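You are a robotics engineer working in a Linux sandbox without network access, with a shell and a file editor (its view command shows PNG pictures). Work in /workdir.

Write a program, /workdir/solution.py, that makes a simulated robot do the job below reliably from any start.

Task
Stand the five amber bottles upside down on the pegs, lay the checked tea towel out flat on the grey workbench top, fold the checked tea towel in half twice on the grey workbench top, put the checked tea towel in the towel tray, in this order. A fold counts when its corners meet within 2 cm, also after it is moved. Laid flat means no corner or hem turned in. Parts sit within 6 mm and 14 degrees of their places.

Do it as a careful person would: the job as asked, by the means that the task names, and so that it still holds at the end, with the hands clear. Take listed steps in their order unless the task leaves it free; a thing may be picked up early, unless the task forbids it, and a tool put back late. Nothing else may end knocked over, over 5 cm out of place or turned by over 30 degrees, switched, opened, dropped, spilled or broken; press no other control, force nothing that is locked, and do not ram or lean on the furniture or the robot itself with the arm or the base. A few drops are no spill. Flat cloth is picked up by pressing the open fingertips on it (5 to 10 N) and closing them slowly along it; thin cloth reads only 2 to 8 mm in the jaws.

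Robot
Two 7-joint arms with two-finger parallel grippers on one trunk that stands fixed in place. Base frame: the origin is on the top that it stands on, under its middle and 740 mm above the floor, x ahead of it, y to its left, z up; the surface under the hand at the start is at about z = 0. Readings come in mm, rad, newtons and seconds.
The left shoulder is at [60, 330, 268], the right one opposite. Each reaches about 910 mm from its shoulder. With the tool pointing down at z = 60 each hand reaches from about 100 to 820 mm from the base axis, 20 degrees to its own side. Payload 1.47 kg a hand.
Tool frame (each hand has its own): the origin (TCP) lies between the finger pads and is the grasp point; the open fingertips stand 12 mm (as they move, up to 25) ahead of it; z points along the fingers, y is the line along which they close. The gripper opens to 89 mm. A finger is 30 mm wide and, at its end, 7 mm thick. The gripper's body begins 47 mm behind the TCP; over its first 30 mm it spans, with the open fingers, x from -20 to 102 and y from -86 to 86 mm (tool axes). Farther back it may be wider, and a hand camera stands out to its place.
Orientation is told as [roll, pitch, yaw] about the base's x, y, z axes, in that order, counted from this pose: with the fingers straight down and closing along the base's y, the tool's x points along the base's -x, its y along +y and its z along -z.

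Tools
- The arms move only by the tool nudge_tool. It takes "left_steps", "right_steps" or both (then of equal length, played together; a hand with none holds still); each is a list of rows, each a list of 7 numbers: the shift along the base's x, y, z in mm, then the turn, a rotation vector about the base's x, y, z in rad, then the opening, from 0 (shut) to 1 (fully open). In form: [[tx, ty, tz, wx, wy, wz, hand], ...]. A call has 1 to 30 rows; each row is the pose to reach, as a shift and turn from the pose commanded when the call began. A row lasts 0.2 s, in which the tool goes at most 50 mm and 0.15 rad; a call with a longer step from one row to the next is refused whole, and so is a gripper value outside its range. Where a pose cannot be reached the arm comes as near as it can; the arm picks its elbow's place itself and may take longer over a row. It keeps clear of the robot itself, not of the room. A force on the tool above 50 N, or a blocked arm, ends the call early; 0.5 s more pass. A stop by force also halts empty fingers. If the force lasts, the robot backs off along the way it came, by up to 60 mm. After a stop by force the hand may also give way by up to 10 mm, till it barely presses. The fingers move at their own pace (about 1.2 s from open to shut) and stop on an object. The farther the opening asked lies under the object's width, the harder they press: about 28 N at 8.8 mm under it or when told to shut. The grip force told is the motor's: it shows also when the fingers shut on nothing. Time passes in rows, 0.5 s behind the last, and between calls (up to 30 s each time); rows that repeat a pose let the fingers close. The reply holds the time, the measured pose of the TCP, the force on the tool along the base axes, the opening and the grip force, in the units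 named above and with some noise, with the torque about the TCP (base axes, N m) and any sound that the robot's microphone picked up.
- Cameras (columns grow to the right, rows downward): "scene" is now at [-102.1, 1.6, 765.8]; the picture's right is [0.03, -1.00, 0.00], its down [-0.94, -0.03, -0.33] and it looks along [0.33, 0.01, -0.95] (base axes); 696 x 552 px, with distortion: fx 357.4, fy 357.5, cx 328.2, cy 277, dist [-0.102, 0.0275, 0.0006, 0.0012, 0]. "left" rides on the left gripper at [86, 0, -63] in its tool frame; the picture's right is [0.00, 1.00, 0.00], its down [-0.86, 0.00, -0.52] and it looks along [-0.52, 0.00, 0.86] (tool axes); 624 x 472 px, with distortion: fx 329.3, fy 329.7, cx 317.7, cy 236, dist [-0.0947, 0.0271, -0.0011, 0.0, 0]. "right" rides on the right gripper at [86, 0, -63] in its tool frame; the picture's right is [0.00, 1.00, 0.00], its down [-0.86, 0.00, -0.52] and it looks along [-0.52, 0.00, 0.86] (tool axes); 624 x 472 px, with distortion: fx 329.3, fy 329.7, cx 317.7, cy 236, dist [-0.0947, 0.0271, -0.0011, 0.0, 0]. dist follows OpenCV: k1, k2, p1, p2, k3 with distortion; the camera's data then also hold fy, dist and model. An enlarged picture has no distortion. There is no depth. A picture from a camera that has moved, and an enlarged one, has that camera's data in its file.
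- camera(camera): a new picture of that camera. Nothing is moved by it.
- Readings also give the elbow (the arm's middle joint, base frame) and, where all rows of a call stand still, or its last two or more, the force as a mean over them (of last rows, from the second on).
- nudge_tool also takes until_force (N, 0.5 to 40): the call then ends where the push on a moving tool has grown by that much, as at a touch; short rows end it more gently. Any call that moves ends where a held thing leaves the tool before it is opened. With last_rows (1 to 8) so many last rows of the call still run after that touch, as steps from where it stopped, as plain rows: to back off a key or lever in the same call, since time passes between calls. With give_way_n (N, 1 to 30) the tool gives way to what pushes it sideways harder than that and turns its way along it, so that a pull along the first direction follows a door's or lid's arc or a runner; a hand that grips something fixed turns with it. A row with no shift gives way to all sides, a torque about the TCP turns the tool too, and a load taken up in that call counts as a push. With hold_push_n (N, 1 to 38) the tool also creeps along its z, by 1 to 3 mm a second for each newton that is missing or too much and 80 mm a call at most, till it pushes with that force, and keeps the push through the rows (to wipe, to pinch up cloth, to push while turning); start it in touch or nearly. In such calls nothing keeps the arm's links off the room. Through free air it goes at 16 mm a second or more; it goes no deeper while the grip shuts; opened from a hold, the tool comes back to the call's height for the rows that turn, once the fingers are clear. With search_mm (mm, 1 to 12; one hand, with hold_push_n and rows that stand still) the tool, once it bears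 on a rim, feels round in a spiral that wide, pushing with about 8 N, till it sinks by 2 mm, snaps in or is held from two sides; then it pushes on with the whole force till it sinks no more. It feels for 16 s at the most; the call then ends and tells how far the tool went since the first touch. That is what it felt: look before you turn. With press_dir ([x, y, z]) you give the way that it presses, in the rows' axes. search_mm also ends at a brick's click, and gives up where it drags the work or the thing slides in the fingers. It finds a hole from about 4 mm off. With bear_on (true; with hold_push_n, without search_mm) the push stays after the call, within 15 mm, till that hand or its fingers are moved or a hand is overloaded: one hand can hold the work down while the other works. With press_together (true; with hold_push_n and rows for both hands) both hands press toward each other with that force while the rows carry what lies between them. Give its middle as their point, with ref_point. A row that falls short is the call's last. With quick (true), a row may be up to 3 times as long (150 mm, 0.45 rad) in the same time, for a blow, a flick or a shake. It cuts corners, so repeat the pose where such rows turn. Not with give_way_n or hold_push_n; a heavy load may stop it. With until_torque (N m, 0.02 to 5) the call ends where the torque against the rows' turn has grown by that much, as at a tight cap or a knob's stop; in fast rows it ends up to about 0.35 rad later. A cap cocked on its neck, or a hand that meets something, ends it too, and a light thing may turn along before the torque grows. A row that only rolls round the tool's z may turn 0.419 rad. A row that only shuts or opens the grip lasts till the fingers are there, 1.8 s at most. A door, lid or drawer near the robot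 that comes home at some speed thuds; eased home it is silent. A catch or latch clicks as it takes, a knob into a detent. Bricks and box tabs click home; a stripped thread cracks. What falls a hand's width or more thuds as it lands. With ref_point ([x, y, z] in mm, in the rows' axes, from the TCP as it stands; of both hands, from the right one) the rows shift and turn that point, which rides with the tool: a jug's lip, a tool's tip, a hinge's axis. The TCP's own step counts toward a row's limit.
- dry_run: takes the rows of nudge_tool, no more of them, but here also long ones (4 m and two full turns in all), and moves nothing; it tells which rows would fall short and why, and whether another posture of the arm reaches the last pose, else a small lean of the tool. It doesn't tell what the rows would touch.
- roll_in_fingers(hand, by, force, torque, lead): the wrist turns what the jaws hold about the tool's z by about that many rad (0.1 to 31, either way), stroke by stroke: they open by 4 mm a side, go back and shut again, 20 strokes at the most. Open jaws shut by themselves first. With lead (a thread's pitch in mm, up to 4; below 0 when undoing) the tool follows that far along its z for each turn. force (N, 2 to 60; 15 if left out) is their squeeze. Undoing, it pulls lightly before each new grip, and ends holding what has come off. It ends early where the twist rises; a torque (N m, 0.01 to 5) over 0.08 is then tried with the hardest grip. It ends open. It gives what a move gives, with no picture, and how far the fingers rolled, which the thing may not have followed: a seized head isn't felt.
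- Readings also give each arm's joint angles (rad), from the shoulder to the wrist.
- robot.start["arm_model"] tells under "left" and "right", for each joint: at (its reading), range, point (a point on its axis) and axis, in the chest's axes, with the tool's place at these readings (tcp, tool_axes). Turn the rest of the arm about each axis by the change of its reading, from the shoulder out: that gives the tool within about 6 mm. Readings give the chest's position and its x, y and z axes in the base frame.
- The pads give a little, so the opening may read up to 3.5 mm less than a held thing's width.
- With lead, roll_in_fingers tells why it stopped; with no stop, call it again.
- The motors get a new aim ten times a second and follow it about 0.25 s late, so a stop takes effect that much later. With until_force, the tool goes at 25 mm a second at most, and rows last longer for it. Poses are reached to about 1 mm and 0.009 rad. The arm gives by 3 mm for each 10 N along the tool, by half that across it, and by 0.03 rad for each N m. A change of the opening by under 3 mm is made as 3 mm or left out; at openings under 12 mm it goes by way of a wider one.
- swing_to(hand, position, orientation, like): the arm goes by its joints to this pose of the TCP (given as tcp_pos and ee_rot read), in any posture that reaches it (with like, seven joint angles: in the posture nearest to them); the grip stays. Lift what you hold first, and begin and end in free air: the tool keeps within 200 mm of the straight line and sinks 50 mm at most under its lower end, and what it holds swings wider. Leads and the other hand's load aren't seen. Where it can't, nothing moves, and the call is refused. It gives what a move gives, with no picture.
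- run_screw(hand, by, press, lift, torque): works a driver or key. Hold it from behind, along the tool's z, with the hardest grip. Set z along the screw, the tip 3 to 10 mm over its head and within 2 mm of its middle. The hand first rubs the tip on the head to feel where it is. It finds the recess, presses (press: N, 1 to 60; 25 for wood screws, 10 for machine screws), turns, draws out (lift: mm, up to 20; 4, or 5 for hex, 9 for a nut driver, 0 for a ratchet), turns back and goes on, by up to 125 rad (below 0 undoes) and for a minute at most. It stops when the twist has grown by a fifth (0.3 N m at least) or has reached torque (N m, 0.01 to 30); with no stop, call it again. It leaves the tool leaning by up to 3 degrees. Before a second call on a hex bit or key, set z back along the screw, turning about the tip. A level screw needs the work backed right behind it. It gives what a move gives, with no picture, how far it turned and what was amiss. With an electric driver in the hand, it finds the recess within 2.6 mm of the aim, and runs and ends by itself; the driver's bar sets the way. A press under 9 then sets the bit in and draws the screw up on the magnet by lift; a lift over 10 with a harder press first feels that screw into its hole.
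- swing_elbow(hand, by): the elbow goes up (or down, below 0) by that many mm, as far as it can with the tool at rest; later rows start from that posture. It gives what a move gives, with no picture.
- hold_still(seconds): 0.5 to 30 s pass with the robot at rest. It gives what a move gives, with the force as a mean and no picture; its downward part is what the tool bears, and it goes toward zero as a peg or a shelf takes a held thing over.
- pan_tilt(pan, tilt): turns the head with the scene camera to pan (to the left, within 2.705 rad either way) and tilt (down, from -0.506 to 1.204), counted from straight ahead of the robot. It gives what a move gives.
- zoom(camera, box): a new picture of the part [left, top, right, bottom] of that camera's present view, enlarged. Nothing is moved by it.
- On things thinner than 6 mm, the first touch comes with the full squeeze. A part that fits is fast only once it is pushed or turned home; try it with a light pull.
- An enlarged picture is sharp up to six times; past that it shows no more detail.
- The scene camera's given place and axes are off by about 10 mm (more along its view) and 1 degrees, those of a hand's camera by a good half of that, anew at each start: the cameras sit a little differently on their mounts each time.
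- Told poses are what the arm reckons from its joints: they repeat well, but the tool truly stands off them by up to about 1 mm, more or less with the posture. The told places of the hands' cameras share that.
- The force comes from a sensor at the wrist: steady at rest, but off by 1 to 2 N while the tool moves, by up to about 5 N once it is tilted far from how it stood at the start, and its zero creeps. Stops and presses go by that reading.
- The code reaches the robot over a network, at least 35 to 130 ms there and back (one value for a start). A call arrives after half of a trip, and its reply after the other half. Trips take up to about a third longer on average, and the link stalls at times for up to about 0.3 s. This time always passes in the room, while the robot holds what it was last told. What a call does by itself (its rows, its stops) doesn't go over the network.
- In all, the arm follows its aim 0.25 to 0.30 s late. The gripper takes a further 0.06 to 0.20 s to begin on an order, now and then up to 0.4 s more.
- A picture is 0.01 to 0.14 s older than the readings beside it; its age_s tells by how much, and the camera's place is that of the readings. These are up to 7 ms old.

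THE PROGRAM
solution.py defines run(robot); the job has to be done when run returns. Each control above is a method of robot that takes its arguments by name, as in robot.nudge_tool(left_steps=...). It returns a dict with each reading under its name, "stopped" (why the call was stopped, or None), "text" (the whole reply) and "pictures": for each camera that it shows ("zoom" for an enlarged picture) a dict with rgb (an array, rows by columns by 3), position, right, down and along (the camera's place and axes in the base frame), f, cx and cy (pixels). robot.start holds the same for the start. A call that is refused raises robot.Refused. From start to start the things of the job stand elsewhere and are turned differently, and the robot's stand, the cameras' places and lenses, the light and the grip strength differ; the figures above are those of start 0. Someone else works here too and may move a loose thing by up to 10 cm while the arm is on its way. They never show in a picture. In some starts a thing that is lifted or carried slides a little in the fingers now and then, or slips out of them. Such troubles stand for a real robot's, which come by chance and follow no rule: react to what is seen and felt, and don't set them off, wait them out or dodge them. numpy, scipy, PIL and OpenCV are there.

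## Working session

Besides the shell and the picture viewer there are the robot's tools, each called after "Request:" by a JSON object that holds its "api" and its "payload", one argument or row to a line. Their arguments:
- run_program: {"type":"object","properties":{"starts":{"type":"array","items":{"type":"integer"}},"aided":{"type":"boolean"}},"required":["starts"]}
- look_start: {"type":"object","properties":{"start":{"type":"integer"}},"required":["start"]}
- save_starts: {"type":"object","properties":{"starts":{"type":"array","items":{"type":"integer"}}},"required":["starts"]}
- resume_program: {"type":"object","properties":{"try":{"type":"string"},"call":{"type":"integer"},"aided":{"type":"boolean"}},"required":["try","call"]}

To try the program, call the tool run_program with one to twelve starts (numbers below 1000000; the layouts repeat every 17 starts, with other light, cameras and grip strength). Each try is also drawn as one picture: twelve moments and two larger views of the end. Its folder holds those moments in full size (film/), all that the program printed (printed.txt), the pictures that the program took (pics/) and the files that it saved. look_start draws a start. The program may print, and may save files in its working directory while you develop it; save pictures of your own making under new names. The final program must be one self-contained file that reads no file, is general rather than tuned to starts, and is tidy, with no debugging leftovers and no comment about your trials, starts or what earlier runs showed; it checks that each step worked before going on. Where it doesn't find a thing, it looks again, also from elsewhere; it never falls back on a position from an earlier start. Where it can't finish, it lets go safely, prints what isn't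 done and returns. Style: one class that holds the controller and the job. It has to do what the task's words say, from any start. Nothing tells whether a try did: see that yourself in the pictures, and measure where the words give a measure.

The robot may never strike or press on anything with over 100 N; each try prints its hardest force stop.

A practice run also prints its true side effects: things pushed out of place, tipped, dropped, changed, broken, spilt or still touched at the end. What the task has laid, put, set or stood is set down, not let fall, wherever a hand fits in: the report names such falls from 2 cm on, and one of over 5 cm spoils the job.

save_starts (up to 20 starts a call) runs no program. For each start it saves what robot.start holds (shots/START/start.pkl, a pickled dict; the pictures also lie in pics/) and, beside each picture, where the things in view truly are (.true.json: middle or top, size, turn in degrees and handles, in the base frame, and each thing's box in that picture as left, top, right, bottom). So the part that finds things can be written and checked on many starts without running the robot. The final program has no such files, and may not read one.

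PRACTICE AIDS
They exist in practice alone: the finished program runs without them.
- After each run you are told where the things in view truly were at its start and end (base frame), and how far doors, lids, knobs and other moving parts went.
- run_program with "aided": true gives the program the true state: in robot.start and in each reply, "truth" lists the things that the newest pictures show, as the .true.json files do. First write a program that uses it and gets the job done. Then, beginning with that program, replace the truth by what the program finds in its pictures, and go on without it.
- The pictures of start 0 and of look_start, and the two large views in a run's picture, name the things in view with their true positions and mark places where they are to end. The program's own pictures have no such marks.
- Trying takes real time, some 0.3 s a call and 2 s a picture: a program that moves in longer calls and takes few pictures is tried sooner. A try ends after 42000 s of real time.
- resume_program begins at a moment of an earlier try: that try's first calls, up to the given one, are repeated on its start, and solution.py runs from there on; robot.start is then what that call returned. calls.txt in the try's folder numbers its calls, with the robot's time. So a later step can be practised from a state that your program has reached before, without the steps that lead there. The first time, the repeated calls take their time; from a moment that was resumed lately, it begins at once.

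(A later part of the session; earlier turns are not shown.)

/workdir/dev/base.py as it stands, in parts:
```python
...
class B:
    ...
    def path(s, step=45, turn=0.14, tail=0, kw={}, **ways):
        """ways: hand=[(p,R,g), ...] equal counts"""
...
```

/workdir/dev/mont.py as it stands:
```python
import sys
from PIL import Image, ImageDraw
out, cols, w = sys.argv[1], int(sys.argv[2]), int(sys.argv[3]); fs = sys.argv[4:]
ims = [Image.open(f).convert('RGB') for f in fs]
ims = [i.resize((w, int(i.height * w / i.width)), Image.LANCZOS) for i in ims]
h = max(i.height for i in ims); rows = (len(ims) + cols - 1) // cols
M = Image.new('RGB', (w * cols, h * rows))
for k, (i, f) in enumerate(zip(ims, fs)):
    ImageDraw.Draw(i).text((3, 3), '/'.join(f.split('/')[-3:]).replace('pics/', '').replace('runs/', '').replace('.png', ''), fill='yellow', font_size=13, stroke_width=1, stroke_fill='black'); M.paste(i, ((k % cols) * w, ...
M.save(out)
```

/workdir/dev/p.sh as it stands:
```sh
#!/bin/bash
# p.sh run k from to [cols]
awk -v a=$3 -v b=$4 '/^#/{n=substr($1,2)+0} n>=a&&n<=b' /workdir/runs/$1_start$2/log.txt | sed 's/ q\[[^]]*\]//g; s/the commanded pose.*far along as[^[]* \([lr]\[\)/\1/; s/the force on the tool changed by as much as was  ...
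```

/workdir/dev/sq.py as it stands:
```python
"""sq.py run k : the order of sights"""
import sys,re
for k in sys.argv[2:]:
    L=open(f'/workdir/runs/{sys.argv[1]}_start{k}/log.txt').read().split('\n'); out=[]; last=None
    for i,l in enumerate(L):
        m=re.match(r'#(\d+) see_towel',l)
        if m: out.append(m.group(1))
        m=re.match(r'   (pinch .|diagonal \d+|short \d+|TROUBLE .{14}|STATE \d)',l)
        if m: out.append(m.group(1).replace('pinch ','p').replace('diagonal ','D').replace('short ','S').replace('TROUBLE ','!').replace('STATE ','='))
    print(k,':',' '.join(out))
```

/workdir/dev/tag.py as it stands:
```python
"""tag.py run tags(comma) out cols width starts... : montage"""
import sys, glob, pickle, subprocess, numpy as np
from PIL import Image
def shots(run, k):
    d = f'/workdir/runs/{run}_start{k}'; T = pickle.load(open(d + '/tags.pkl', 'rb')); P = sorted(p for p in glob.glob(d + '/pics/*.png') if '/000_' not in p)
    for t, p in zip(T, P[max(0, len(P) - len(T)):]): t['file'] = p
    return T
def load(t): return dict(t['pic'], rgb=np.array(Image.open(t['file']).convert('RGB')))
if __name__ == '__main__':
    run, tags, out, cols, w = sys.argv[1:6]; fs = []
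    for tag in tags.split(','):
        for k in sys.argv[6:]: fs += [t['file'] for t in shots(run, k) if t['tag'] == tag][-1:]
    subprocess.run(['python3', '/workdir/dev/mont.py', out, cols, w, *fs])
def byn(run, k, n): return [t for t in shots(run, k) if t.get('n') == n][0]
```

```bash
cd /workdir && grep "^#\(241\|315\) " runs/025_start38/log.txt | grep -o ' r\[.*'; echo; dev/p.sh 025 40 417 436 150 | grep -v "^   T"; python3 - <<'E'
import sys; sys.path.insert(0,'dev')
from tag import *
for t in shots('025',40):
    if t['n']>=394: print(t['n'],[(np.round(x['centre']).tolist(),round(x['yaw'])) for x in t['truth'] if 'tray' in x['name'] and 'centre' in x],end=' ')
    if t['n']>445: break
E
```

```text
 r[225.1, -22.0, 95.3][-0.067, 0.218, -0.262] F[0.5, 2.5, 0.6] w2.4 q[0.38, -0.09, 0.61, 2.53, 0.32, 0.85, -2.14]
 r[181.7, -19.1, 89.3][-0.063, 0.105, -0.265] F[0.8, 0.7, 1.0] w3.1 q[0.83, -0.16, 0.33, 2.64, 0.21, 0.74, -1.89]

#417 see_towel zoom t=740.8  
   pinch left [360.09, 278.56] 0.62 70
#418 pinch_corner nudge t=744.5  l[470.0, 392.3, 319.4][0.00, 0.00, 1.94] F[-0.2, 0.2, 0.1] w50.5
#419 pinch_corner swing t=746.5  l[359.9, 278.5, 219.9][0.0, -0.00, 0.61] F[-0.1, -0.1, 0.2] w50.5
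#420 pinch nudge t=748.4  l[360.5, 279.1, 41.1][0.0, 0.0, 0.61] F[0.0, -0.2, 0.3] w70.4
#421 pinch nudge t=750.0 stopped in row 2 (left hand): FORCE l[360.6, 278.3, 26.2][0.00, -0.00, 0.61] F[0.0, -0.5, 2.5] w70.4
#422 pinch nudge t=758.4  l[362.0, 278.0, 32.4][-0.00, -0.00, 0.60] F[1.1, 0.4, 6.7] w13.6
#423 pinch_corner nudge t=759.6  l[360.5, 278.3, 78.9][-0.00, -0.00, 0.60] F[3.2, 1.4, -2.4] w13.3
#424 take_trailing nudge t=764.3  l[234.8, -8.3, 561.2][-0.10, 0.05, 0.91] F[-0.3, -0.1, -2.2] w9.6
#425 take_trailing nudge t=768.3  l[575.4, 253.2, 279.5][-0.00, 0.00, 0.90] F[-0.1, 0.0, -2.2] w9.9
#426 see_towel zoom t=768.3  
#427 take_trailing nudge t=773.1  l[234.1, -7.1, 560.2][-0.09, 0.04, 0.89] F[0.1, 0.1, -0.5] w7.8
   SOUND thud, thud
#428 take_trailing nudge t=776.9  l[575.2, 251.9, 280.0][-0.01, 0.00, 0.90] F[-0.1, -0.1, -0.1] w7.8
#429 see_towel zoom t=776.9  
#430 take_trailing nudge t=781.4  l[235.1, -7.9, 429.6][0.00, 0.0, 0.90] F[-0.2, 0.0, -0.6] w7.8
#431 take_trailing nudge t=785.2  l[575.4, 252.9, 176.9][0.0, -0.00, 0.90] F[-0.4, -0.5, 0.0] w7.8
#432 see_towel zoom t=785.2  
#433 take_trailing nudge t=789.6  l[233.9, -8.0, 319.7][-0.00, 0.00, 0.89] F[-0.1, -0.3, -0.6] w7.8
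#434 take_trailing nudge t=793.3  l[576.4, 252.7, 88.2][0.0, 0.00, 0.89] F[0.2, -0.3, -0.4] w7.8
#435 see_towel zoom t=793.3  
#436 let_go nudge t=795.5  r[470.1, -187.1, 394.7][-0.00, 0.00, -1.93] F[0.0, -0.7, 0.5] w49.6
394 [([311.0, 408.0, 13.0], 90)] 395 [([311.0, 408.0, 13.0], 90)] 396 [([311.0, 408.0, 13.0], 90)] 397 [([311.0, 408.0, 13.0], 90)] 412 [([311.0, 408.0, 13.0], 90)] 413 [([311.0, 408.0, 13.0], 90)] 414 [([311.0, 408.0, 13.0], 90)] 415 [([311.0, 408.0, 13.0], 90)] 416 [([311.0, 408.0, 13.0], 90)] 417 [([311.0, 408.0, 13.0], 90)] 426 [([500.0, 326.0, 172.0], 124)] 429 [] 432 [] 435 [] 442 [] 443 [] 452 [] 
```

```bash
cd /workdir && python3 dev/sq.py 025 42; python3 dev/fl.py 025 6 s 35:235,257,369,395,417 36:275,297,319 37:331,357 39:223,245,382,400,422 42:223,249,268,290,310 34:215,237 40:306,328 2>&1 | tail -2
```

```text
42 : 178 179 pr 188 pr 197 pl D495 207 210 pr S248 223 =1 229 !the towel's ed 240 =1 246 250 266 =1 272 288 =1 294 310 =2 324 =3 330 339 347 =4 354 358 376 =5
      ~~~~~~~~~~~~~~~~~~~~~~~~~~~~~~~~^^^
IndexError: list index out of range
```

```bash
cd /workdir && ls -la src dev && wc -l src/*.py && cat build.sh && cat src/a_geo.py
```

```text
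dev:
total 188
drwxr-xr-x 4 agent agent  4096 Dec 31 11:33 .
drwxr-xr-x 9 agent agent  4096 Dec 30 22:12 ..
-rw-r--r-- 1 agent agent  7708 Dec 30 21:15 base.py
-rw-r--r-- 1 agent agent  5125 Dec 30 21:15 cl.py
-rw-r--r-- 1 agent agent   807 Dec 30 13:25 e1.py
-rw-r--r-- 1 agent agent  6887 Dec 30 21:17 e10.py
-rw-r--r-- 1 agent agent  1153 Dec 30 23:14 e11.py
-rw-r--r-- 1 agent agent   445 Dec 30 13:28 e2.py
-rw-r--r-- 1 agent agent   779 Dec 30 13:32 e3.py
-rw-r--r-- 1 agent agent   673 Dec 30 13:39 e4.py
-rw-r--r-- 1 agent agent   639 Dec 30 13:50 e5.py
-rw-r--r-- 1 agent agent  2888 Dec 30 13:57 e6.py
-rw-r--r-- 1 agent agent  1672 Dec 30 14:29 e7.py
-rw-r--r-- 1 agent agent  2484 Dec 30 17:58 e8.py
-rw-r--r-- 1 agent agent  5146 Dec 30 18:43 e9.py
-rwxr-xr-x 1 agent agent   326 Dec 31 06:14 ev.sh
-rw-r--r-- 1 agent agent 13719 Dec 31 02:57 f_cloth_020.py
-rw-r--r-- 1 agent agent  2024 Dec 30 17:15 fit.py
-rw-r--r-- 1 agent agent  1375 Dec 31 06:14 fl.py
-rw-r--r-- 1 agent agent  1082 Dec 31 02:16 head021.pkl
-rw-r--r-- 1 agent agent  6083 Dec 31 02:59 kin.py
-rw-r--r-- 1 agent agent   175 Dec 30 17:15 lay.py
-rw-r--r-- 1 agent agent  1262 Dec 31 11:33 lays.py
-rwxr-xr-x 1 agent agent   324 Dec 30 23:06 lg.sh
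-rw-r--r-- 1 agent agent  5384 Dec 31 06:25 mk.py
-rw-r--r-- 1 agent agent   196 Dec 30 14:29 mock.py
-rw-r--r-- 1 agent agent   659 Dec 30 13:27 mont.py
-rw-r--r-- 1 agent agent   319 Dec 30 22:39 off.py
-rw-r--r-- 1 agent agent   698 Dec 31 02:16 orth.py
-rwxr-xr-x 1 agent agent   354 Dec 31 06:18 p.sh
-rw-r--r-- 1 agent agent   397 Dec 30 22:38 pn.py
-rw-r--r-- 1 agent agent   550 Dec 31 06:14 sq.py
drwxr-xr-x 2 agent agent  4096 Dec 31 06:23 src_024
drwxr-xr-x 2 agent agent  4096 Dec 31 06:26 src_024b
-rw-r--r-- 1 agent agent   340 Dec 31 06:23 sub.py
-rw-r--r-- 1 agent agent   840 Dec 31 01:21 tag.py
-rw-r--r-- 1 agent agent  1463 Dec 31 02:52 tm.py
-rw-r--r-- 1 agent agent  1202 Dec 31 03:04 vt.py

src:
total 144
drwxr-xr-x 2 agent agent  4096 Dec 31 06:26 .
drwxr-xr-x 9 agent agent  4096 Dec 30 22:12 ..
-rw-r--r-- 1 agent agent 10105 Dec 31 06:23 a_geo.py
-rw-r--r-- 1 agent agent  5522 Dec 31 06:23 b_arm.py
-rw-r--r-- 1 agent agent  8403 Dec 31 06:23 b_cloth.py
-rw-r--r-- 1 agent agent 13588 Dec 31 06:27 c_ctl.py
-rw-r--r-- 1 agent agent 21198 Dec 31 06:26 d_bottles.py
-rw-r--r-- 1 agent agent  8774 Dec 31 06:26 e_bench.py
-rw-r--r-- 1 agent agent 17858 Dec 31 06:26 f_cloth.py
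-rw-r--r-- 1 agent agent  3590 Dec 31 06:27 g_job.py
-rw-r--r-- 1 agent agent   436 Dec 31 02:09 x1.py
-rw-r--r-- 1 agent agent  3343 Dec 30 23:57 x2.py
-rw-r--r-- 1 agent agent  3866 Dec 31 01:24 x3.py
-rw-r--r-- 1 agent agent   365 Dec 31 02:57 x4.py
-rw-r--r-- 1 agent agent   130 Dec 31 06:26 x5.py
-rw-r--r-- 1 agent agent   827 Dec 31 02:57 y_oracle.py
-rw-r--r-- 1 agent agent  3670 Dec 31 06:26 z_dev.py
   252 src/a_geo.py
   108 src/b_arm.py
   147 src/b_cloth.py
   246 src/c_ctl.py
   376 src/d_bottles.py
   148 src/e_bench.py
   293 src/f_cloth.py
    66 src/g_job.py
     9 src/x1.py
    43 src/x2.py
    56 src/x3.py
     8 src/x4.py
     3 src/x5.py
    16 src/y_oracle.py
    37 src/z_dev.py
  1808 total
#!/bin/bash
# build.sh xN : development build with experiment xN
cd /workdir; cat src/[a-h]_*.py src/z_dev.py src/y_oracle.py src/$1.py > solution.py; python3 -m py_compile solution.py
"""Stands five bottles on the pegs of a draining rack, then spreads, folds and stows a checked tea towel.

Lengths are in mm, angles in rad, and places in the robot's base frame.
"""
import cv2
import numpy as np
from scipy import ndimage
from scipy.optimize import least_squares
from scipy.spatial.transform import Rotation

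PI = np.pi
UP = np.array([0.0, 0.0, 1.0])
HANDS = ("left", "right")
SIDE = {"left": 1, "right": -1}
OTHER = {"left": "right", "right": "left"}
BASE = {"left": np.array([60.0, 330.0]), "right": np.array([60.0, -330.0])}
DOWN = np.diag([-1.0, 1.0, -1.0])
OPEN, ASTRIDE = 88.8, 42.0
BASE_RADIUS = 65.0
WIDE = {"left": (PI / 2, 0.0), "right": (-PI / 2, 0.0)}
NARROW = {"left": (-PI / 2, 0.15), "right": (-PI / 2, 0.38)}
CRUMPLED, ROUGH, FLAT, HALVED, QUARTERED, STOWED = range(6)

BOTTLE_LENGTH, BOTTLE_RADIUS, LIP_RADIUS, NECK_RADIUS = 92.0, 17.8, 10.2, 8.7
PEG_LENGTH, PEG_RADIUS, PEG_PITCH = 56.0, 3.5, 52.0
BOARD_HEIGHT = 8.7
TRAY_SIZE, TRAY_HEIGHT = np.array([310.0, 250.0]), 25.0
TOWEL_LENGTH, TOWEL_WIDTH = 455.0, 314.0
PLAN_ORIGIN, PLAN_SIZE = np.array([0.0, -600.0]), (660, 1300)
CAMERA_STEPS = [1, 1, 1, 0.004, 0.004, 0.004]
RACK_STEPS = [1, 1, 1, 0.01, 0.01, 0.01]


# ---------------------------------------------------------------- geometry

def unit(v):
    v = np.asarray(v, float)
    return v / np.maximum(np.linalg.norm(v, axis=-1, keepdims=True), 1e-9)


def norm(v):
    return np.linalg.norm(v, axis=-1)


def heading(v):
    return np.arctan2(v[1], v[0])


def toward(angle):
    return np.array([np.cos(angle), np.sin(angle)])


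def wrap(angle):
    return (angle + PI) % (2 * PI) - PI


def turn(vector):
    return Rotation.from_rotvec(vector).as_matrix()


def turn_vector(matrix):
    return Rotation.from_matrix(matrix).as_rotvec()


def tool_axes(yaw, lean=(0.0, 0.0)):
    """Fingers down, turned by yaw, then leaning so that they point along lean by its length."""
    return turn([lean[1], -lean[0], 0.0]) @ turn(UP * yaw) @ DOWN


def yaw_and_lean(axes):
    lean = unit(axes[:2, 2]) * np.arccos(np.clip(-axes[2, 2], -1, 1))
    return heading(-(tool_axes(0.0, lean) @ DOWN).T @ axes[:, 0]), lean


def finger_lead(width):
    """How far the fingertips stand ahead of the tool's centre at this opening."""
    return float(np.interp(width, [0, 40, 55, 70, 80, 89], [25, 24.5, 22.5, 19.3, 16, 12]))


def robust_fit(errors, guess, steps, widths=(3.0, 0.8)):
    """Least squares that gives less and less weight to outliers; steps are the unknowns' typical sizes."""
    guess, steps = np.asarray(guess, float), np.asarray(steps, float)
    x = np.full(len(guess), 100.0)
    for width in widths:
        x = least_squares(lambda x: errors(guess + (x - 100) * steps), x, loss="cauchy", f_scale=width,
                          diff_step=2e-3, max_nfev=30).x
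    return guess + (x - 100) * steps


# ---------------------------------------------------------------- pictures

def corrected(view, error):
    """The view with its camera shifted and turned on its mount."""
    mount = view["mount"]
    return dict(view, place=view["place"] + mount @ error[:3], axes=turn(mount @ error[3:]) @ view["axes"])


def project(view, points):
    q = (np.asarray(points, float) - view["place"]) @ view["axes"]
    x, y = [np.clip(q[..., i] / np.maximum(q[..., 2], 1.0), -2, 2) for i in (0, 1)]
    k1, k2, p1, p2, k3 = view["dist"]
    r = x * x + y * y
    gain = 1 + r * (k1 + r * (k2 + r * k3))
    return np.stack([x * gain + 2 * p1 * x * y + p2 * (r + 2 * x * x),
                     y * gain + 2 * p2 * x * y + p1 * (r + 2 * y * y)], -1) * view["focus"] + view["centre"]


def rays(view, pixels):
    flat = ((np.asarray(pixels, float) - view["centre"]) / view["focus"]).reshape(-1, 1, 2)
    xy = cv2.undistortPoints(flat, np.eye(3), view["dist"]).reshape(np.shape(pixels))
    return unit(np.concatenate([xy, np.ones_like(xy[..., :1])], -1) @ view["axes"].T)


def on_plane(view, pixels, z):
    ray = rays(view, pixels)
    return view["place"] + ray * (z - view["place"][2]) / np.minimum(ray[..., 2:], -0.02)


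def in_picture(view, pixels, margin=0):
    return ((pixels >= margin) & (pixels <= np.array(view["rgb"].shape[1::-1]) - 1 - margin)).all(-1)


def sample(image, pixels):
    return ndimage.map_coordinates(image, [pixels[..., 1], pixels[..., 0]], order=1, mode="nearest")


def signed_distance(mask):
    """Pixels to the mask's outline, negative inside."""
    mask = mask.astype(np.uint8)
    inside, outside = [cv2.distanceTransform(m, cv2.DIST_L2, 0) for m in (mask, 1 - mask)]
    return np.clip(np.where(mask > 0, 0.5 - inside, outside - 0.5), -200, 200)


def disc(radius):
    return cv2.getStructuringElement(cv2.MORPH_ELLIPSE, (2 * int(radius) + 1,) * 2)


def morph(mask, operation, radius):
    return cv2.morphologyEx(mask.astype(np.uint8), operation, disc(radius)) > 0


def blobs(mask, least):
    """The pixels (column, row) of each connected part with at least so many, the largest first."""
    count, labels, stats, _ = cv2.connectedComponentsWithStats(mask.astype(np.uint8))
    order = [i for i in 1 + np.argsort(-stats[1:count, 4]) if stats[i, 4] >= least]
    return [np.argwhere(labels == i)[:, ::-1].astype(float) for i in order]


def channels(rgb, blur=0.8):
    return cv2.split(cv2.GaussianBlur(rgb.astype(np.float32), (0, 0), blur) + 1.0)


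def dark_mask(rgb):
    """Dark things, with their edges half way between them and what lies behind."""
    light = np.maximum.reduce(channels(rgb, 0.7))
    return light < np.clip((cv2.erode(light, disc(3)) + cv2.dilate(light, disc(3))) / 2, 62, 112)


def peg_mask(rgb):
    r, g, b = channels(rgb, 0.7)
    green = (g - np.maximum(r, b)) / g
    return green > np.maximum(0.45 * cv2.dilate(green, disc(3)), 0.14)


def bottle_mask(rgb):
    r, g, b = channels(rgb, 1.2)
    dark = dark_mask(rgb)
    amber = dark & (r > 1.18 * g) & (r > g + 7) & (r - g > 1.6 * (g - b))
    return ndimage.binary_fill_holes(dark & morph(amber, cv2.MORPH_DILATE, 4))


def usual_grey(colours):
    """The middling colour of the bright, nearly grey ones among these."""
    colours = np.reshape(colours, (-1, 3)).astype(float)
    return np.median(colours[(np.ptp(colours, axis=1) < 0.3 * colours[:, 1]) & (colours[:, 1] > 60)], 0)


def tints(rgb, grey, blur=0.8):
    """How much redder than green, greener than blue and lighter each pixel is than the grey, as logarithms."""
    r, g, b = [np.log(channel / (level + 1)) for channel, level in zip(channels(rgb, blur), grey)]
    return r - g, g - b, g


def wood_mask(rgb, grey):
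    red, yellow, light = tints(rgb, grey)
    return (red > 0.08) & (yellow > 0.17) & (yellow > 0.7 * red) & (light > -0.9)


def finger_outline():
    """Points on the edges of the open fingers that the hand camera sees against the room, in tool axes."""
    y = OPEN / 2
    edges = [((10.6, y, 12), (-10.6, y, 12), 8), ((-14.6, y, 8), (-14.6, y, -12), 8),
             ((14.7, y + 7.8, 10), (14.7, y + 7.8, 1), 5), ((14.7, y + 8.9, -7), (14.7, y + 8.9, -16), 5),
             ((14.7, y + 3, 12.1), (14.7, y + 6, 12.1), 4)]
    points = np.vstack([np.linspace(*edge) for edge in edges])
    return np.vstack([points, points * [1, -1, 1]])


def fingertip_outline(eye):
    """Points on the outline of the open fingers' ends as seen from eye, all in tool axes."""
    points = []
    for side in (1, -1):
        corners = np.array([(way * x, side * (OPEN / 2 + y), z) for way in (1, -1) for y in (0, 7.25)
                            for x, z in ((11.9, 12), (14, 9.9), (14, -14))])
        across = np.linalg.svd([corners.mean(0) - eye])[2][1:]
        hull = corners[cv2.convexHull((1000 * unit(corners - eye) @ across.T).astype(np.float32), returnPoints=False).ravel()]
        points += [np.linspace(a, b, int(norm(a - b) / 3) + 2)[1:-1] for a, b in zip(hull, np.roll(hull, 1, 0)) if max(a[2], b[2]) > 0]
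    points = np.vstack(points)
    return points[(np.abs(points[:, 1]) < OPEN / 2 + 1) | (points[:, 2] > 9)]


def lathe_outline(eye, foot, axis, sides, ends):
    """Outline of a turned shape seen from eye; sides and ends are pairs of (distance along the axis, radius)."""
    along, radius = np.array(list(sides) + list(ends), float).T[:, :, None]
    middle = foot + along * axis
    across = unit(np.cross(axis, middle - eye))
    points = [middle[:-2] + sign * radius[:-2] * across[:-2] for sign in (1, -1)]
    for i, way in ((-2, -1), (-1, 1)):
        bulge = np.cross(axis, across[i]) * way * np.sign((middle[i] - eye) @ axis)
        points.append([middle[i] + radius[i] * (np.cos(a) * bulge + np.sin(a) * across[i]) for a in (-0.7, -0.35, 0, 0.35, 0.7)])
    return np.vstack(points)


def bottle_outline(eye, foot, axis, held=False):
    """A bottle's outline; of a held one only the part that stands clear of the fingers."""
    body = [(s, BOTTLE_RADIUS - 0.25) for s in np.linspace(36 if held else 5, 53, 6)]
    neck = [(77, NECK_RADIUS), (81, NECK_RADIUS), (87, LIP_RADIUS), (90, LIP_RADIUS)]
    points = lathe_outline(eye, foot, axis, body + neck, [(0.8, BOTTLE_RADIUS - 1), (BOTTLE_LENGTH - 0.4, LIP_RADIUS)])
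    return np.delete(points, np.s_[-10:-5], 0) if held else points


def peg_outline(eye, tip, axis):
    sides = [(s - PEG_LENGTH, PEG_RADIUS) for s in (4, 13, 22, 31, 40, 48)]
    return lathe_outline(eye, tip, axis, sides, [(-PEG_LENGTH, PEG_RADIUS), (-0.5, 1.2)])


def rack_frame(rack):
    """The five peg tips and the rack's axes (x along the row, z along the pegs) for (middle tip, yaw, lean)."""
    axes = turn([rack[5], -rack[4], 0.0]) @ turn(UP * rack[3])
    return rack[:3] + np.arange(-2, 3)[:, None] * PEG_PITCH * axes[:, 0], axes


def rack_block(rack):
    """The corners of the block that bears the pegs."""
    corners = [(x, y, z) for x in (-136, 136) for y in (-36, 36) for z in (-PEG_LENGTH - 30, -PEG_LENGTH)]
    return rack[:3] + corners @ rack_frame(rack)[1].T


def bottle_on_peg(rack, peg):
    """The foot and axis of a bottle that stands upside down on this peg."""
    tips, frame = rack_frame(rack)
    return tips[peg] + (BOTTLE_LENGTH - PEG_LENGTH) * frame[:, 2], -frame[:, 2]
```

```bash
cd /workdir && cat src/b_arm.py src/c_ctl.py
```

```text
# ---------------------------------------------------------------- the arm and the room that it needs

def arm_pose(arm, joints):
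    """The tool's place and axes, and each joint's place and axis."""
    axes, shift, places, ways = np.eye(3), np.zeros(3), [], []
    for point, axis, step in zip(arm["point"], arm["axis"], turn(arm["axis"] * (joints - arm["at"])[:, None])):
        places.append(axes @ point + shift)
        ways.append(axes @ axis)
        shift, axes = shift + axes @ (point - step @ point), axes @ step
    return axes @ arm["tcp"] + shift, axes @ arm["tool_axes"], np.array(places), np.array(ways)


def arm_follow(arm, joints, place, axes):
    """The nearest joint angles for a tool pose, and how far they miss it."""
    for _ in range(40):
        tcp, tool, places, ways = arm_pose(arm, joints)
        miss = np.r_[(place - tcp) / 300, turn_vector(axes @ tool.T)]
        if norm(miss) < 3e-3:
            break
        slope = np.vstack([np.cross(ways, tcp - places).T / 300, ways.T])
        step = slope.T @ np.linalg.solve(slope @ slope.T + 1e-3 * np.eye(6), miss)
        joints = joints + step * min(1.0, 0.2 / np.abs(step).max())
    return joints, 300 * norm(miss)


def elbow_room(arm, joints):
    """How many mm the upper arm keeps from the room behind the robot."""
    places, ways = arm_pose(arm, joints)[2:]
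    return min(places[2, 0], places[3, 0] - 70 * abs(ways[3, 0])) + 157


def arm_margin(arm, joints):
    """Roughly how many mm a posture keeps from the joint limits, the arm's own column and the room behind it."""
    tcp, tool, places, _ = arm_pose(arm, joints)
    limits = 300 * np.minimum(joints - arm["range"][:, 0], arm["range"][:, 1] - joints).min() - 15
    hand = np.vstack([tcp - np.outer([0, 100, 180, 250], tool[:, 2]), places[5]])
    column = np.minimum(*[segment_distance(hand, places[1], end).min() for end in (places[1] * [1, 1, 0], places[2])])
    return min(limits, column - 135, elbow_room(arm, joints) - 20)


def usual_posture(hand, place, axes):
    azimuth = heading(place[:2] - BASE[hand])
    twist = (yaw_and_lean(axes)[0] - azimuth) % (2 * PI) - PI
    return np.array([-SIDE[hand] * azimuth, -0.3, 0.0, 2.2, 0.0, 1.3, SIDE[hand] * twist])


def segment_distance(points, start, end):
    way = end - start
    share = np.clip((points - start) @ way / max(way @ way, 1e-9), 0, 1)
    return norm(points - start - share[..., None] * way)


def hand_balls(width):
    """Balls (x, y, z, radius) in tool axes that cover the hand; the first eighteen are the fingers."""
    y = width / 2
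    fingers = [(x, side * (y + radius), z - back, radius) for x, z, radius in ((-11, 20, 4), (0, 9, 7), (11, 20, 4))
               for side in (1, -1) for back in (0, 18, 36)]
    pairs = [(0, y + 16, -38, 18), (0, y + 22, -62, 20), (0, 18, -62, 20), (0, 22, -105, 38), (0, 18, -140, 40),
             (82, 8, -66, 20), (94, 8, -78, 20)]
    single = [(-45, 0, -115, 20), (50, 0, -105, 25), (0, 0, -190, 50), (0, 0, -250, 55)]
    return np.array(fingers + [(x, side * y, z, r) for x, y, z, r in pairs for side in (1, -1)] + single, float)


def clearance(place, axes, width, rack, bottles, cluttered=True):
    """The least gap between the hand and the rack, the bottles (foot, axis) and the top with what may lie on it."""
    balls = hand_balls(width)
    points = place + balls[:, :3] @ axes.T
    tips, frame = rack_frame(rack)
    block = np.abs((points - tips[2]) @ frame + [0, 0, PEG_LENGTH + 15]) - [135, 35, 15]
    gaps = [norm(np.maximum(block, 0))] + [segment_distance(points, t, t - PEG_LENGTH * frame[:, 2]) - PEG_RADIUS for t in tips]
    for foot, axis in bottles:
        gaps.append(segment_distance(points, foot + 8 * axis, foot + 52 * axis) - BOTTLE_RADIUS)
        gaps.append(segment_distance(points, foot + 60 * axis, foot + 88 * axis) - LIP_RADIUS)
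    away = norm(points[:, None, :2] - np.array([*tips, *[foot for foot, _ in bottles]])[:, :2]).min(1)
    gaps = np.min(gaps, 0) - balls[:, 3]
    floor = points[:, 2] - balls[:, 3] - np.interp(away, [130, 190], [16, 70]) * cluttered
    return min(gaps[:18].min() + 7, gaps[18:].min(), floor[18:].min())


def grasp_pose(foot, axis, tilt):
    """The hand over a lying bottle's foot, its fingers tilted toward the neck and its camera on that side."""
    axes = tool_axes(heading(axis) + PI, tilt * axis[:2])
    corner = foot + axis * (6 + 10 * np.tan(tilt)) - 9 * UP
    return corner - axes @ [-14.5, 0, 24.0], axes


def peg_pose(held, tip, along, approach):
    """The hand that stands a held bottle (foot and axis in tool axes) on a peg, pointing toward approach."""
    foot, axis = held
    ahead = np.r_[toward(approach), 0.0]
    across = unit(np.cross(along, ahead))
    closing = unit([0, 1, 0] - axis[1] * axis)
    axes = np.c_[-along, across, np.cross(-along, across)] @ np.c_[axis, closing, np.cross(axis, closing)].T
    return tip + along * (BOTTLE_LENGTH - PEG_LENGTH) - axes @ foot, axes


def arm_balls(arm, joints, width):
    """The places and radii of balls that cover the hand, the wrist and the forearm."""
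    tcp, tool, places, _ = arm_pose(arm, joints)
    balls = hand_balls(width)
    return np.vstack([tcp + balls[:, :3] @ tool.T, np.linspace(places[5], places[3], 6)]), np.r_[balls[:, 3], np.full(6, 55)]


def arms_gap(arms, joints, widths):
    (left, left_radii), (right, right_radii) = [arm_balls(arms[hand], joints[hand], widths[hand]) for hand in HANDS]
    return (norm(left[:, None] - right) - left_radii[:, None] - right_radii).min()


class Job:
    """The controller and the job."""

    def __init__(self, robot):
        self.robot = robot
        self.troubles = (RuntimeError, ValueError, cv2.error, robot.Refused)
        self.now = robot.start
        self.width = {hand: min(OPEN, self.now[hand + "_gripper_width"]) for hand in HANDS}
        self.camera_error = {camera: np.zeros(6) for camera in (*HANDS, "scene")}
        chest = np.array(self.now["chest position"], float)
        self.arms = {hand: dict(at=np.array(m["at"]), range=np.array(m["range"]), point=m["point"] + chest,
                                axis=unit(m["axis"]), tcp=m["tcp"] + chest,
                                tool_axes=Rotation.from_matrix(np.array(m["tool_axes"]).T).as_matrix())
                     for hand, m in ((hand, robot.start["arm_model"][hand]) for hand in HANDS)}
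        self.head = self.grey = self.edge = None
        self.rack, self.filled, self.bottles = None, [], []
        self.tray, self.tray_shift = None, np.zeros(3)
        self.lane, self.bounds = 0.0, None
        self.stance, self.sides = WIDE, None
        self.patience, self.bias = 9, 3

    # ------------------------------------------------------------ controller

    def call(self, name, **arguments):
        reply = getattr(self.robot, name)(**arguments)
        if "left_tcp_pos" in reply:
            self.now = reply
        return reply

    def pose(self, hand):
        return (np.array(self.now[hand + "_tcp_pos"], float),
                Rotation.from_euler("xyz", self.now[hand + "_ee_rot"]).as_matrix() @ DOWN)

    def place(self, hand):
        return self.pose(hand)[0]

    def fingertips(self, hand):
        place, axes = self.pose(hand)
        return place + finger_lead(self.gap(hand)) * axes[:, 2]

    def joints(self, hand):
        return np.array(self.now[hand + "_joint angles"], float)

    def gap(self, hand):
        return self.now[hand + "_gripper_width"]

    def rows(self, options=None, **rows):
        """Plays rows of (shift, turn, opening in mm); tells whether they ran to their end."""
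        steps = {hand + "_steps": [[*map(float, row[:6]), float(np.clip(row[6] / OPEN, 0, 1))] for row in table]
                 for hand, table in rows.items()}
        stopped = self.call("nudge_tool", **steps, **(options or {}))["stopped"]
        for hand, table in rows.items():
            self.width[hand] = table[-1][6]
        return not stopped

    def trace(self, step, ways):
        """Cuts ways of (place, axes, opening) into rows; None keeps a value. The wrist never turns through its stop."""
        last, traced = {}, {hand: [] for hand in ways}
        for hand in ways:
            place, axes = self.pose(hand)
            yaw, lean = yaw_and_lean(axes)
            joints = self.joints(hand)
            near = heading(place[:2] - BASE[hand]) + PI + SIDE[hand] * (joints[6] + joints[4] * np.cos(joints[5]))
            last[hand] = np.r_[place, lean, near + wrap(yaw - near), self.width[hand]]
        for poses in zip(*ways.values()):
            goal = {hand: last[hand].copy() for hand in ways}
            for target, (hand, (place, axes, width)) in zip(goal.values(), zip(ways, poses)):
                if place is not None:
                    target[:3] = place
                if axes is not None:
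                    yaw, target[3:5] = yaw_and_lean(axes)
                    near = heading(target[:2] - BASE[hand]) + PI
                    target[5] = near + wrap(yaw - near)
                if width is not None:
                    target[6] = last[hand][6] = width
            change = [goal[hand] - last[hand] for hand in ways]
            count = int(max(max(norm(c[:3]) / step, (norm(c[3:5]) + abs(c[5]) * min(1, norm(c[3:5]))) / 0.14,
                                norm(c[3:6]) / 0.135) for c in change)) + 1
            for hand in ways:
                traced[hand] += [(s[:3], tool_axes(s[5], s[3:5]), s[6]) for s in np.linspace(last[hand], goal[hand], count + 1)[1:]]
            last = goal
        return traced

    def free_rows(self, hand, poses):
        """How many of these poses the arm can follow before its elbow drifts too far back."""
        joints = self.joints(hand)
        for count, (place, axes, _) in enumerate(poses):
            joints = arm_follow(self.arms[hand], joints, place, axes)[0]
            if elbow_room(self.arms[hand], joints) < 0:
                return count
        return len(poses)

    def keeps_apart(self, ways):
        """Whether the arms stay clear of each other along these poses."""
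        joints, widths = {hand: self.joints(hand) for hand in HANDS}, {hand: self.gap(hand) for hand in HANDS}
        least = min(0.0, arms_gap(self.arms, joints, widths)) - 3
        for poses in zip(*ways.values()):
            for hand, (place, axes, width) in zip(ways, poses):
                joints[hand], widths[hand] = arm_follow(self.arms[hand], joints[hand], place, axes)[0], width
            if arms_gap(self.arms, joints, widths) < least:
                self.log("too close")  # DEV
                return False
        return True

    def attempt(self, step=45, rest=0, options=None, **ways):
        """Moves the hands along their ways together; tells whether they got there."""
        left = {hand: poses + poses[-1:] * rest for hand, poses in self.trace(step, ways).items()}
        origin = {hand: self.pose(hand) for hand in ways}
        while any(left.values()):
            for hand in ways:
                if self.free_rows(hand, left[hand][:4]) < len(left[hand][:4]):
                    self.swing(hand, origin[hand])
            count = min(self.free_rows(hand, left[hand][:30]) for hand in ways)
            if count == 0 or not self.keeps_apart({hand: poses[:count] for hand, poses in left.items()}):
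                return False
            rows = {hand: [[*(place - origin[hand][0]), *turn_vector(axes @ origin[hand][1].T), width]
                           for place, axes, width in poses[:count]] for hand, poses in left.items()}
            origin = {hand: poses[count - 1][:2] for hand, poses in left.items()}
            left = {hand: poses[count:] for hand, poses in left.items()}
            if not self.rows(options, **rows) or any(norm(self.place(hand) - origin[hand][0]) > 15 for hand in ways):
                return False
        return True

    def go(self, step=45, rest=0, **ways):
        if not self.attempt(step, rest, **ways):
            raise RuntimeError(self.now["stopped"] or "a pose was out of reach")

    def raised(self, hand, by, width=None):
        return self.place(hand) + by * UP, None, width

    def grip(self, hand, width):
        self.rows(**{hand: [[0, 0, 0, 0, 0, 0, width]]})

    def over(self, hand, place, yaw, width=None, tuck=0.0):
        """A pose with the fingers as upright as the arm allows there."""
        place = np.array(place, float)
        out = place[:2] - BASE[hand]
        twist = np.clip((SIDE[hand] * (yaw - heading(out)) + 0.4) % (2 * PI) - 0.4, 0.55, 2 * PI - 0.55)
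        near = np.interp(norm(out) + np.interp(place[2], [80, 180], [40, 0]), [110, 150, 200, 250, 300], [0.85, 0.72, 0.5, 0.25, 0])
        far = max(0.0, norm(out) - np.interp(place[2], [30, 200, 300, 400, 480, 560], [680, 650, 610, 530, 460, 350])) / 260
        return place, tool_axes(heading(out) + SIDE[hand] * twist, far * unit(out) - [near + tuck, 0]), width

    def swing(self, hand, pose):
        """Goes to a pose by the joints, into the posture that the arm usually has there."""
        place, axes = pose[:2]
        like = arm_follow(self.arms[hand], usual_posture(hand, place, axes), place, axes)[0]
        goal = dict(hand=hand, position=place.tolist(), like=like.tolist(), orientation=Rotation.from_matrix(axes @ DOWN).as_euler("xyz").tolist())
        try:
            self.call("swing_to", **goal)
        except self.robot.Refused:
            if abs(self.joints(hand)[4]) < 1.2 and self.joints(hand)[5] > 0.2:
                raise
            self.straighten(hand)
            self.call("swing_to", **goal)

    def straighten(self, hand):
        """Holds the hand out high with its wrist straight, from where the wrist can bend either way."""
        self.log("straighten")  # DEV
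        out = self.over(hand, [*(BASE[hand] + [470, 0]), 330], PI)
        self.attempt(**{hand: [self.raised(hand, max(0, 300 - self.place(hand)[2])), out]})
        self.raise_elbow(hand)
        self.attempt(**{hand: [(out[0] + [90, 0, 0], tool_axes(PI, np.array([1.0, 0.0])), None)]})

    def raise_elbow(self, hand):
        """Brings an elbow that has drifted aside back over the arm, with the tool at rest."""
        if abs(self.joints(hand)[2]) > 0.45:
            self.call("swing_elbow", hand=hand, by=200)

    def reach_margin(self, hand, place, axes):
        """Roughly how many mm the arm has to spare at this pose, also toward the other arm."""
        joints, miss = arm_follow(self.arms[hand], usual_posture(hand, place, axes), place, axes)
        gap = arms_gap(self.arms, {hand: joints, OTHER[hand]: self.joints(OTHER[hand])}, {**self.width, hand: 60})
        return min(arm_margin(self.arms[hand], joints), gap - 20) - 10 * max(0.0, miss - 1)

    # ------------------------------------------------------------ cameras

    def view(self, camera, picture):
        tcp, mount = (np.zeros(3), np.eye(3)) if camera == "scene" else self.pose(camera)
        return corrected(dict(rgb=picture["rgb"], place=np.array(picture["position"], float), tcp=tcp, mount=mount,
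                              axes=np.array([picture["right"], picture["down"], picture["along"]], float).T,
                              focus=np.array([picture["f"], picture.get("fy", picture["f"])], float),
                              centre=np.array([picture["cx"], picture["cy"]], float),
                              dist=np.array(picture.get("dist", [0] * 5), float)), self.camera_error[camera])

    def look(self, camera):
        return self.view(camera, self.call("camera", camera=camera)["pictures"][camera])

    def zoom(self, points):
        """An enlarged view from the head that takes in these points."""
        pixels = project(self.head, points)
        box = [*np.maximum(pixels.min(0), 0), *np.minimum(pixels.max(0), np.array(self.head["rgb"].shape[1::-1]) - 1)]
        return self.view("scene", self.call("zoom", camera="scene", box=[int(value) for value in box])["pictures"]["zoom"])

    def look_from(self, hand, place, yaw):
        self.go(rest=1, **{hand: [self.over(hand, place, yaw)]})
        return self.look(hand)

    def finger_errors(self, views):
        """How far the open fingers' outline lies off in these views, as a function of the camera's error."""
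        distance = signed_distance(dark_mask(np.maximum.reduce([view["rgb"] for view in views])))
        view = views[-1]
        points = view["tcp"] + finger_outline() @ view["mount"].T

        def errors(error):
            if error.ndim > 1:
                return sample(distance, project(view, points - error[:, None] @ view["mount"].T))
            return np.r_[sample(distance, project(corrected(view, error), points)), error[:3] / 8, error[3:] / 0.004]
        return errors

    def calibrate(self, hand, views):
        """Finds where the hand's camera really sits from its own fingers; returns the views corrected."""
        errors = self.finger_errors(views)
        shifts = np.mgrid[(slice(-18, 19, 1.5),) * 3].reshape(3, -1).T
        shift = shifts[np.minimum(np.abs(errors(shifts)), 8).sum(1).argmin()]
        error = robust_fit(errors, np.r_[shift, 0, 0, 0], CAMERA_STEPS)
        self.camera_error[hand] += error
        return [corrected(view, error) for view in views]

    def calibrate_head(self):
        """Finds where the head's camera really sits from the fingertips, shown to it at several places."""
        for hand in HANDS:
            self.swing(hand, self.over(hand, [470, SIDE[hand] * 340, 300], PI))
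        self.head = self.look("scene")
        sights = []
        for x, y, z, tuck in ((470, 340, 200, 0.5), (250, 135, 160, 0.5), (480, 135, 160, 0.55), (590, 135, 50, 0.2)):
            self.go(rest=2, **{hand: [self.over(hand, [x, SIDE[hand] * y, z], PI, OPEN, tuck)] for hand in HANDS})
            for hand in HANDS:
                place, axes = self.pose(hand)
                view = self.zoom(place + [[-60, -90, 0], [60, 90, 0], [-60, 90, 0], [60, -90, 0]])
                points = place + fingertip_outline((view["place"] - place) @ axes) @ axes.T
                distance = signed_distance(dark_mask(view["rgb"])) * norm(place - view["place"]) / view["focus"][0]
                sights.append((view, points, distance))
        self.go(**{hand: [self.raised(hand, 170)] for hand in HANDS})

        def errors(x):
            return np.concatenate([sample(distance, project(corrected(view, x[:6]), points)) - x[6] for view, points, distance in sights]
                                  + [x / [15, 15, 15, 0.03, 0.03, 0.03, 0.3]])
        shifts = np.mgrid[-36:37:3.0, -36:37:3.0, -20:21:10.0].reshape(3, -1).T
        costs = sum(np.minimum(np.abs(sample(distance, project(view, points - shifts[:, None]))), 7).sum(1) for view, points, distance in sights)
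        x = robust_fit(errors, np.r_[shifts[costs.argmin()], 0, 0, 0, 0], CAMERA_STEPS + [0.3], (4, 1.5, 0.6))
        self.log("head", x[:3], 1000 * x[3:6], x[6], np.percentile(np.abs(errors(x)), [50, 80]))  # DEV
        self.camera_error["scene"] += x[:6]
        self.head = corrected(self.head, x[:6])
        return np.median(np.abs(errors(x))) < 1.0
```

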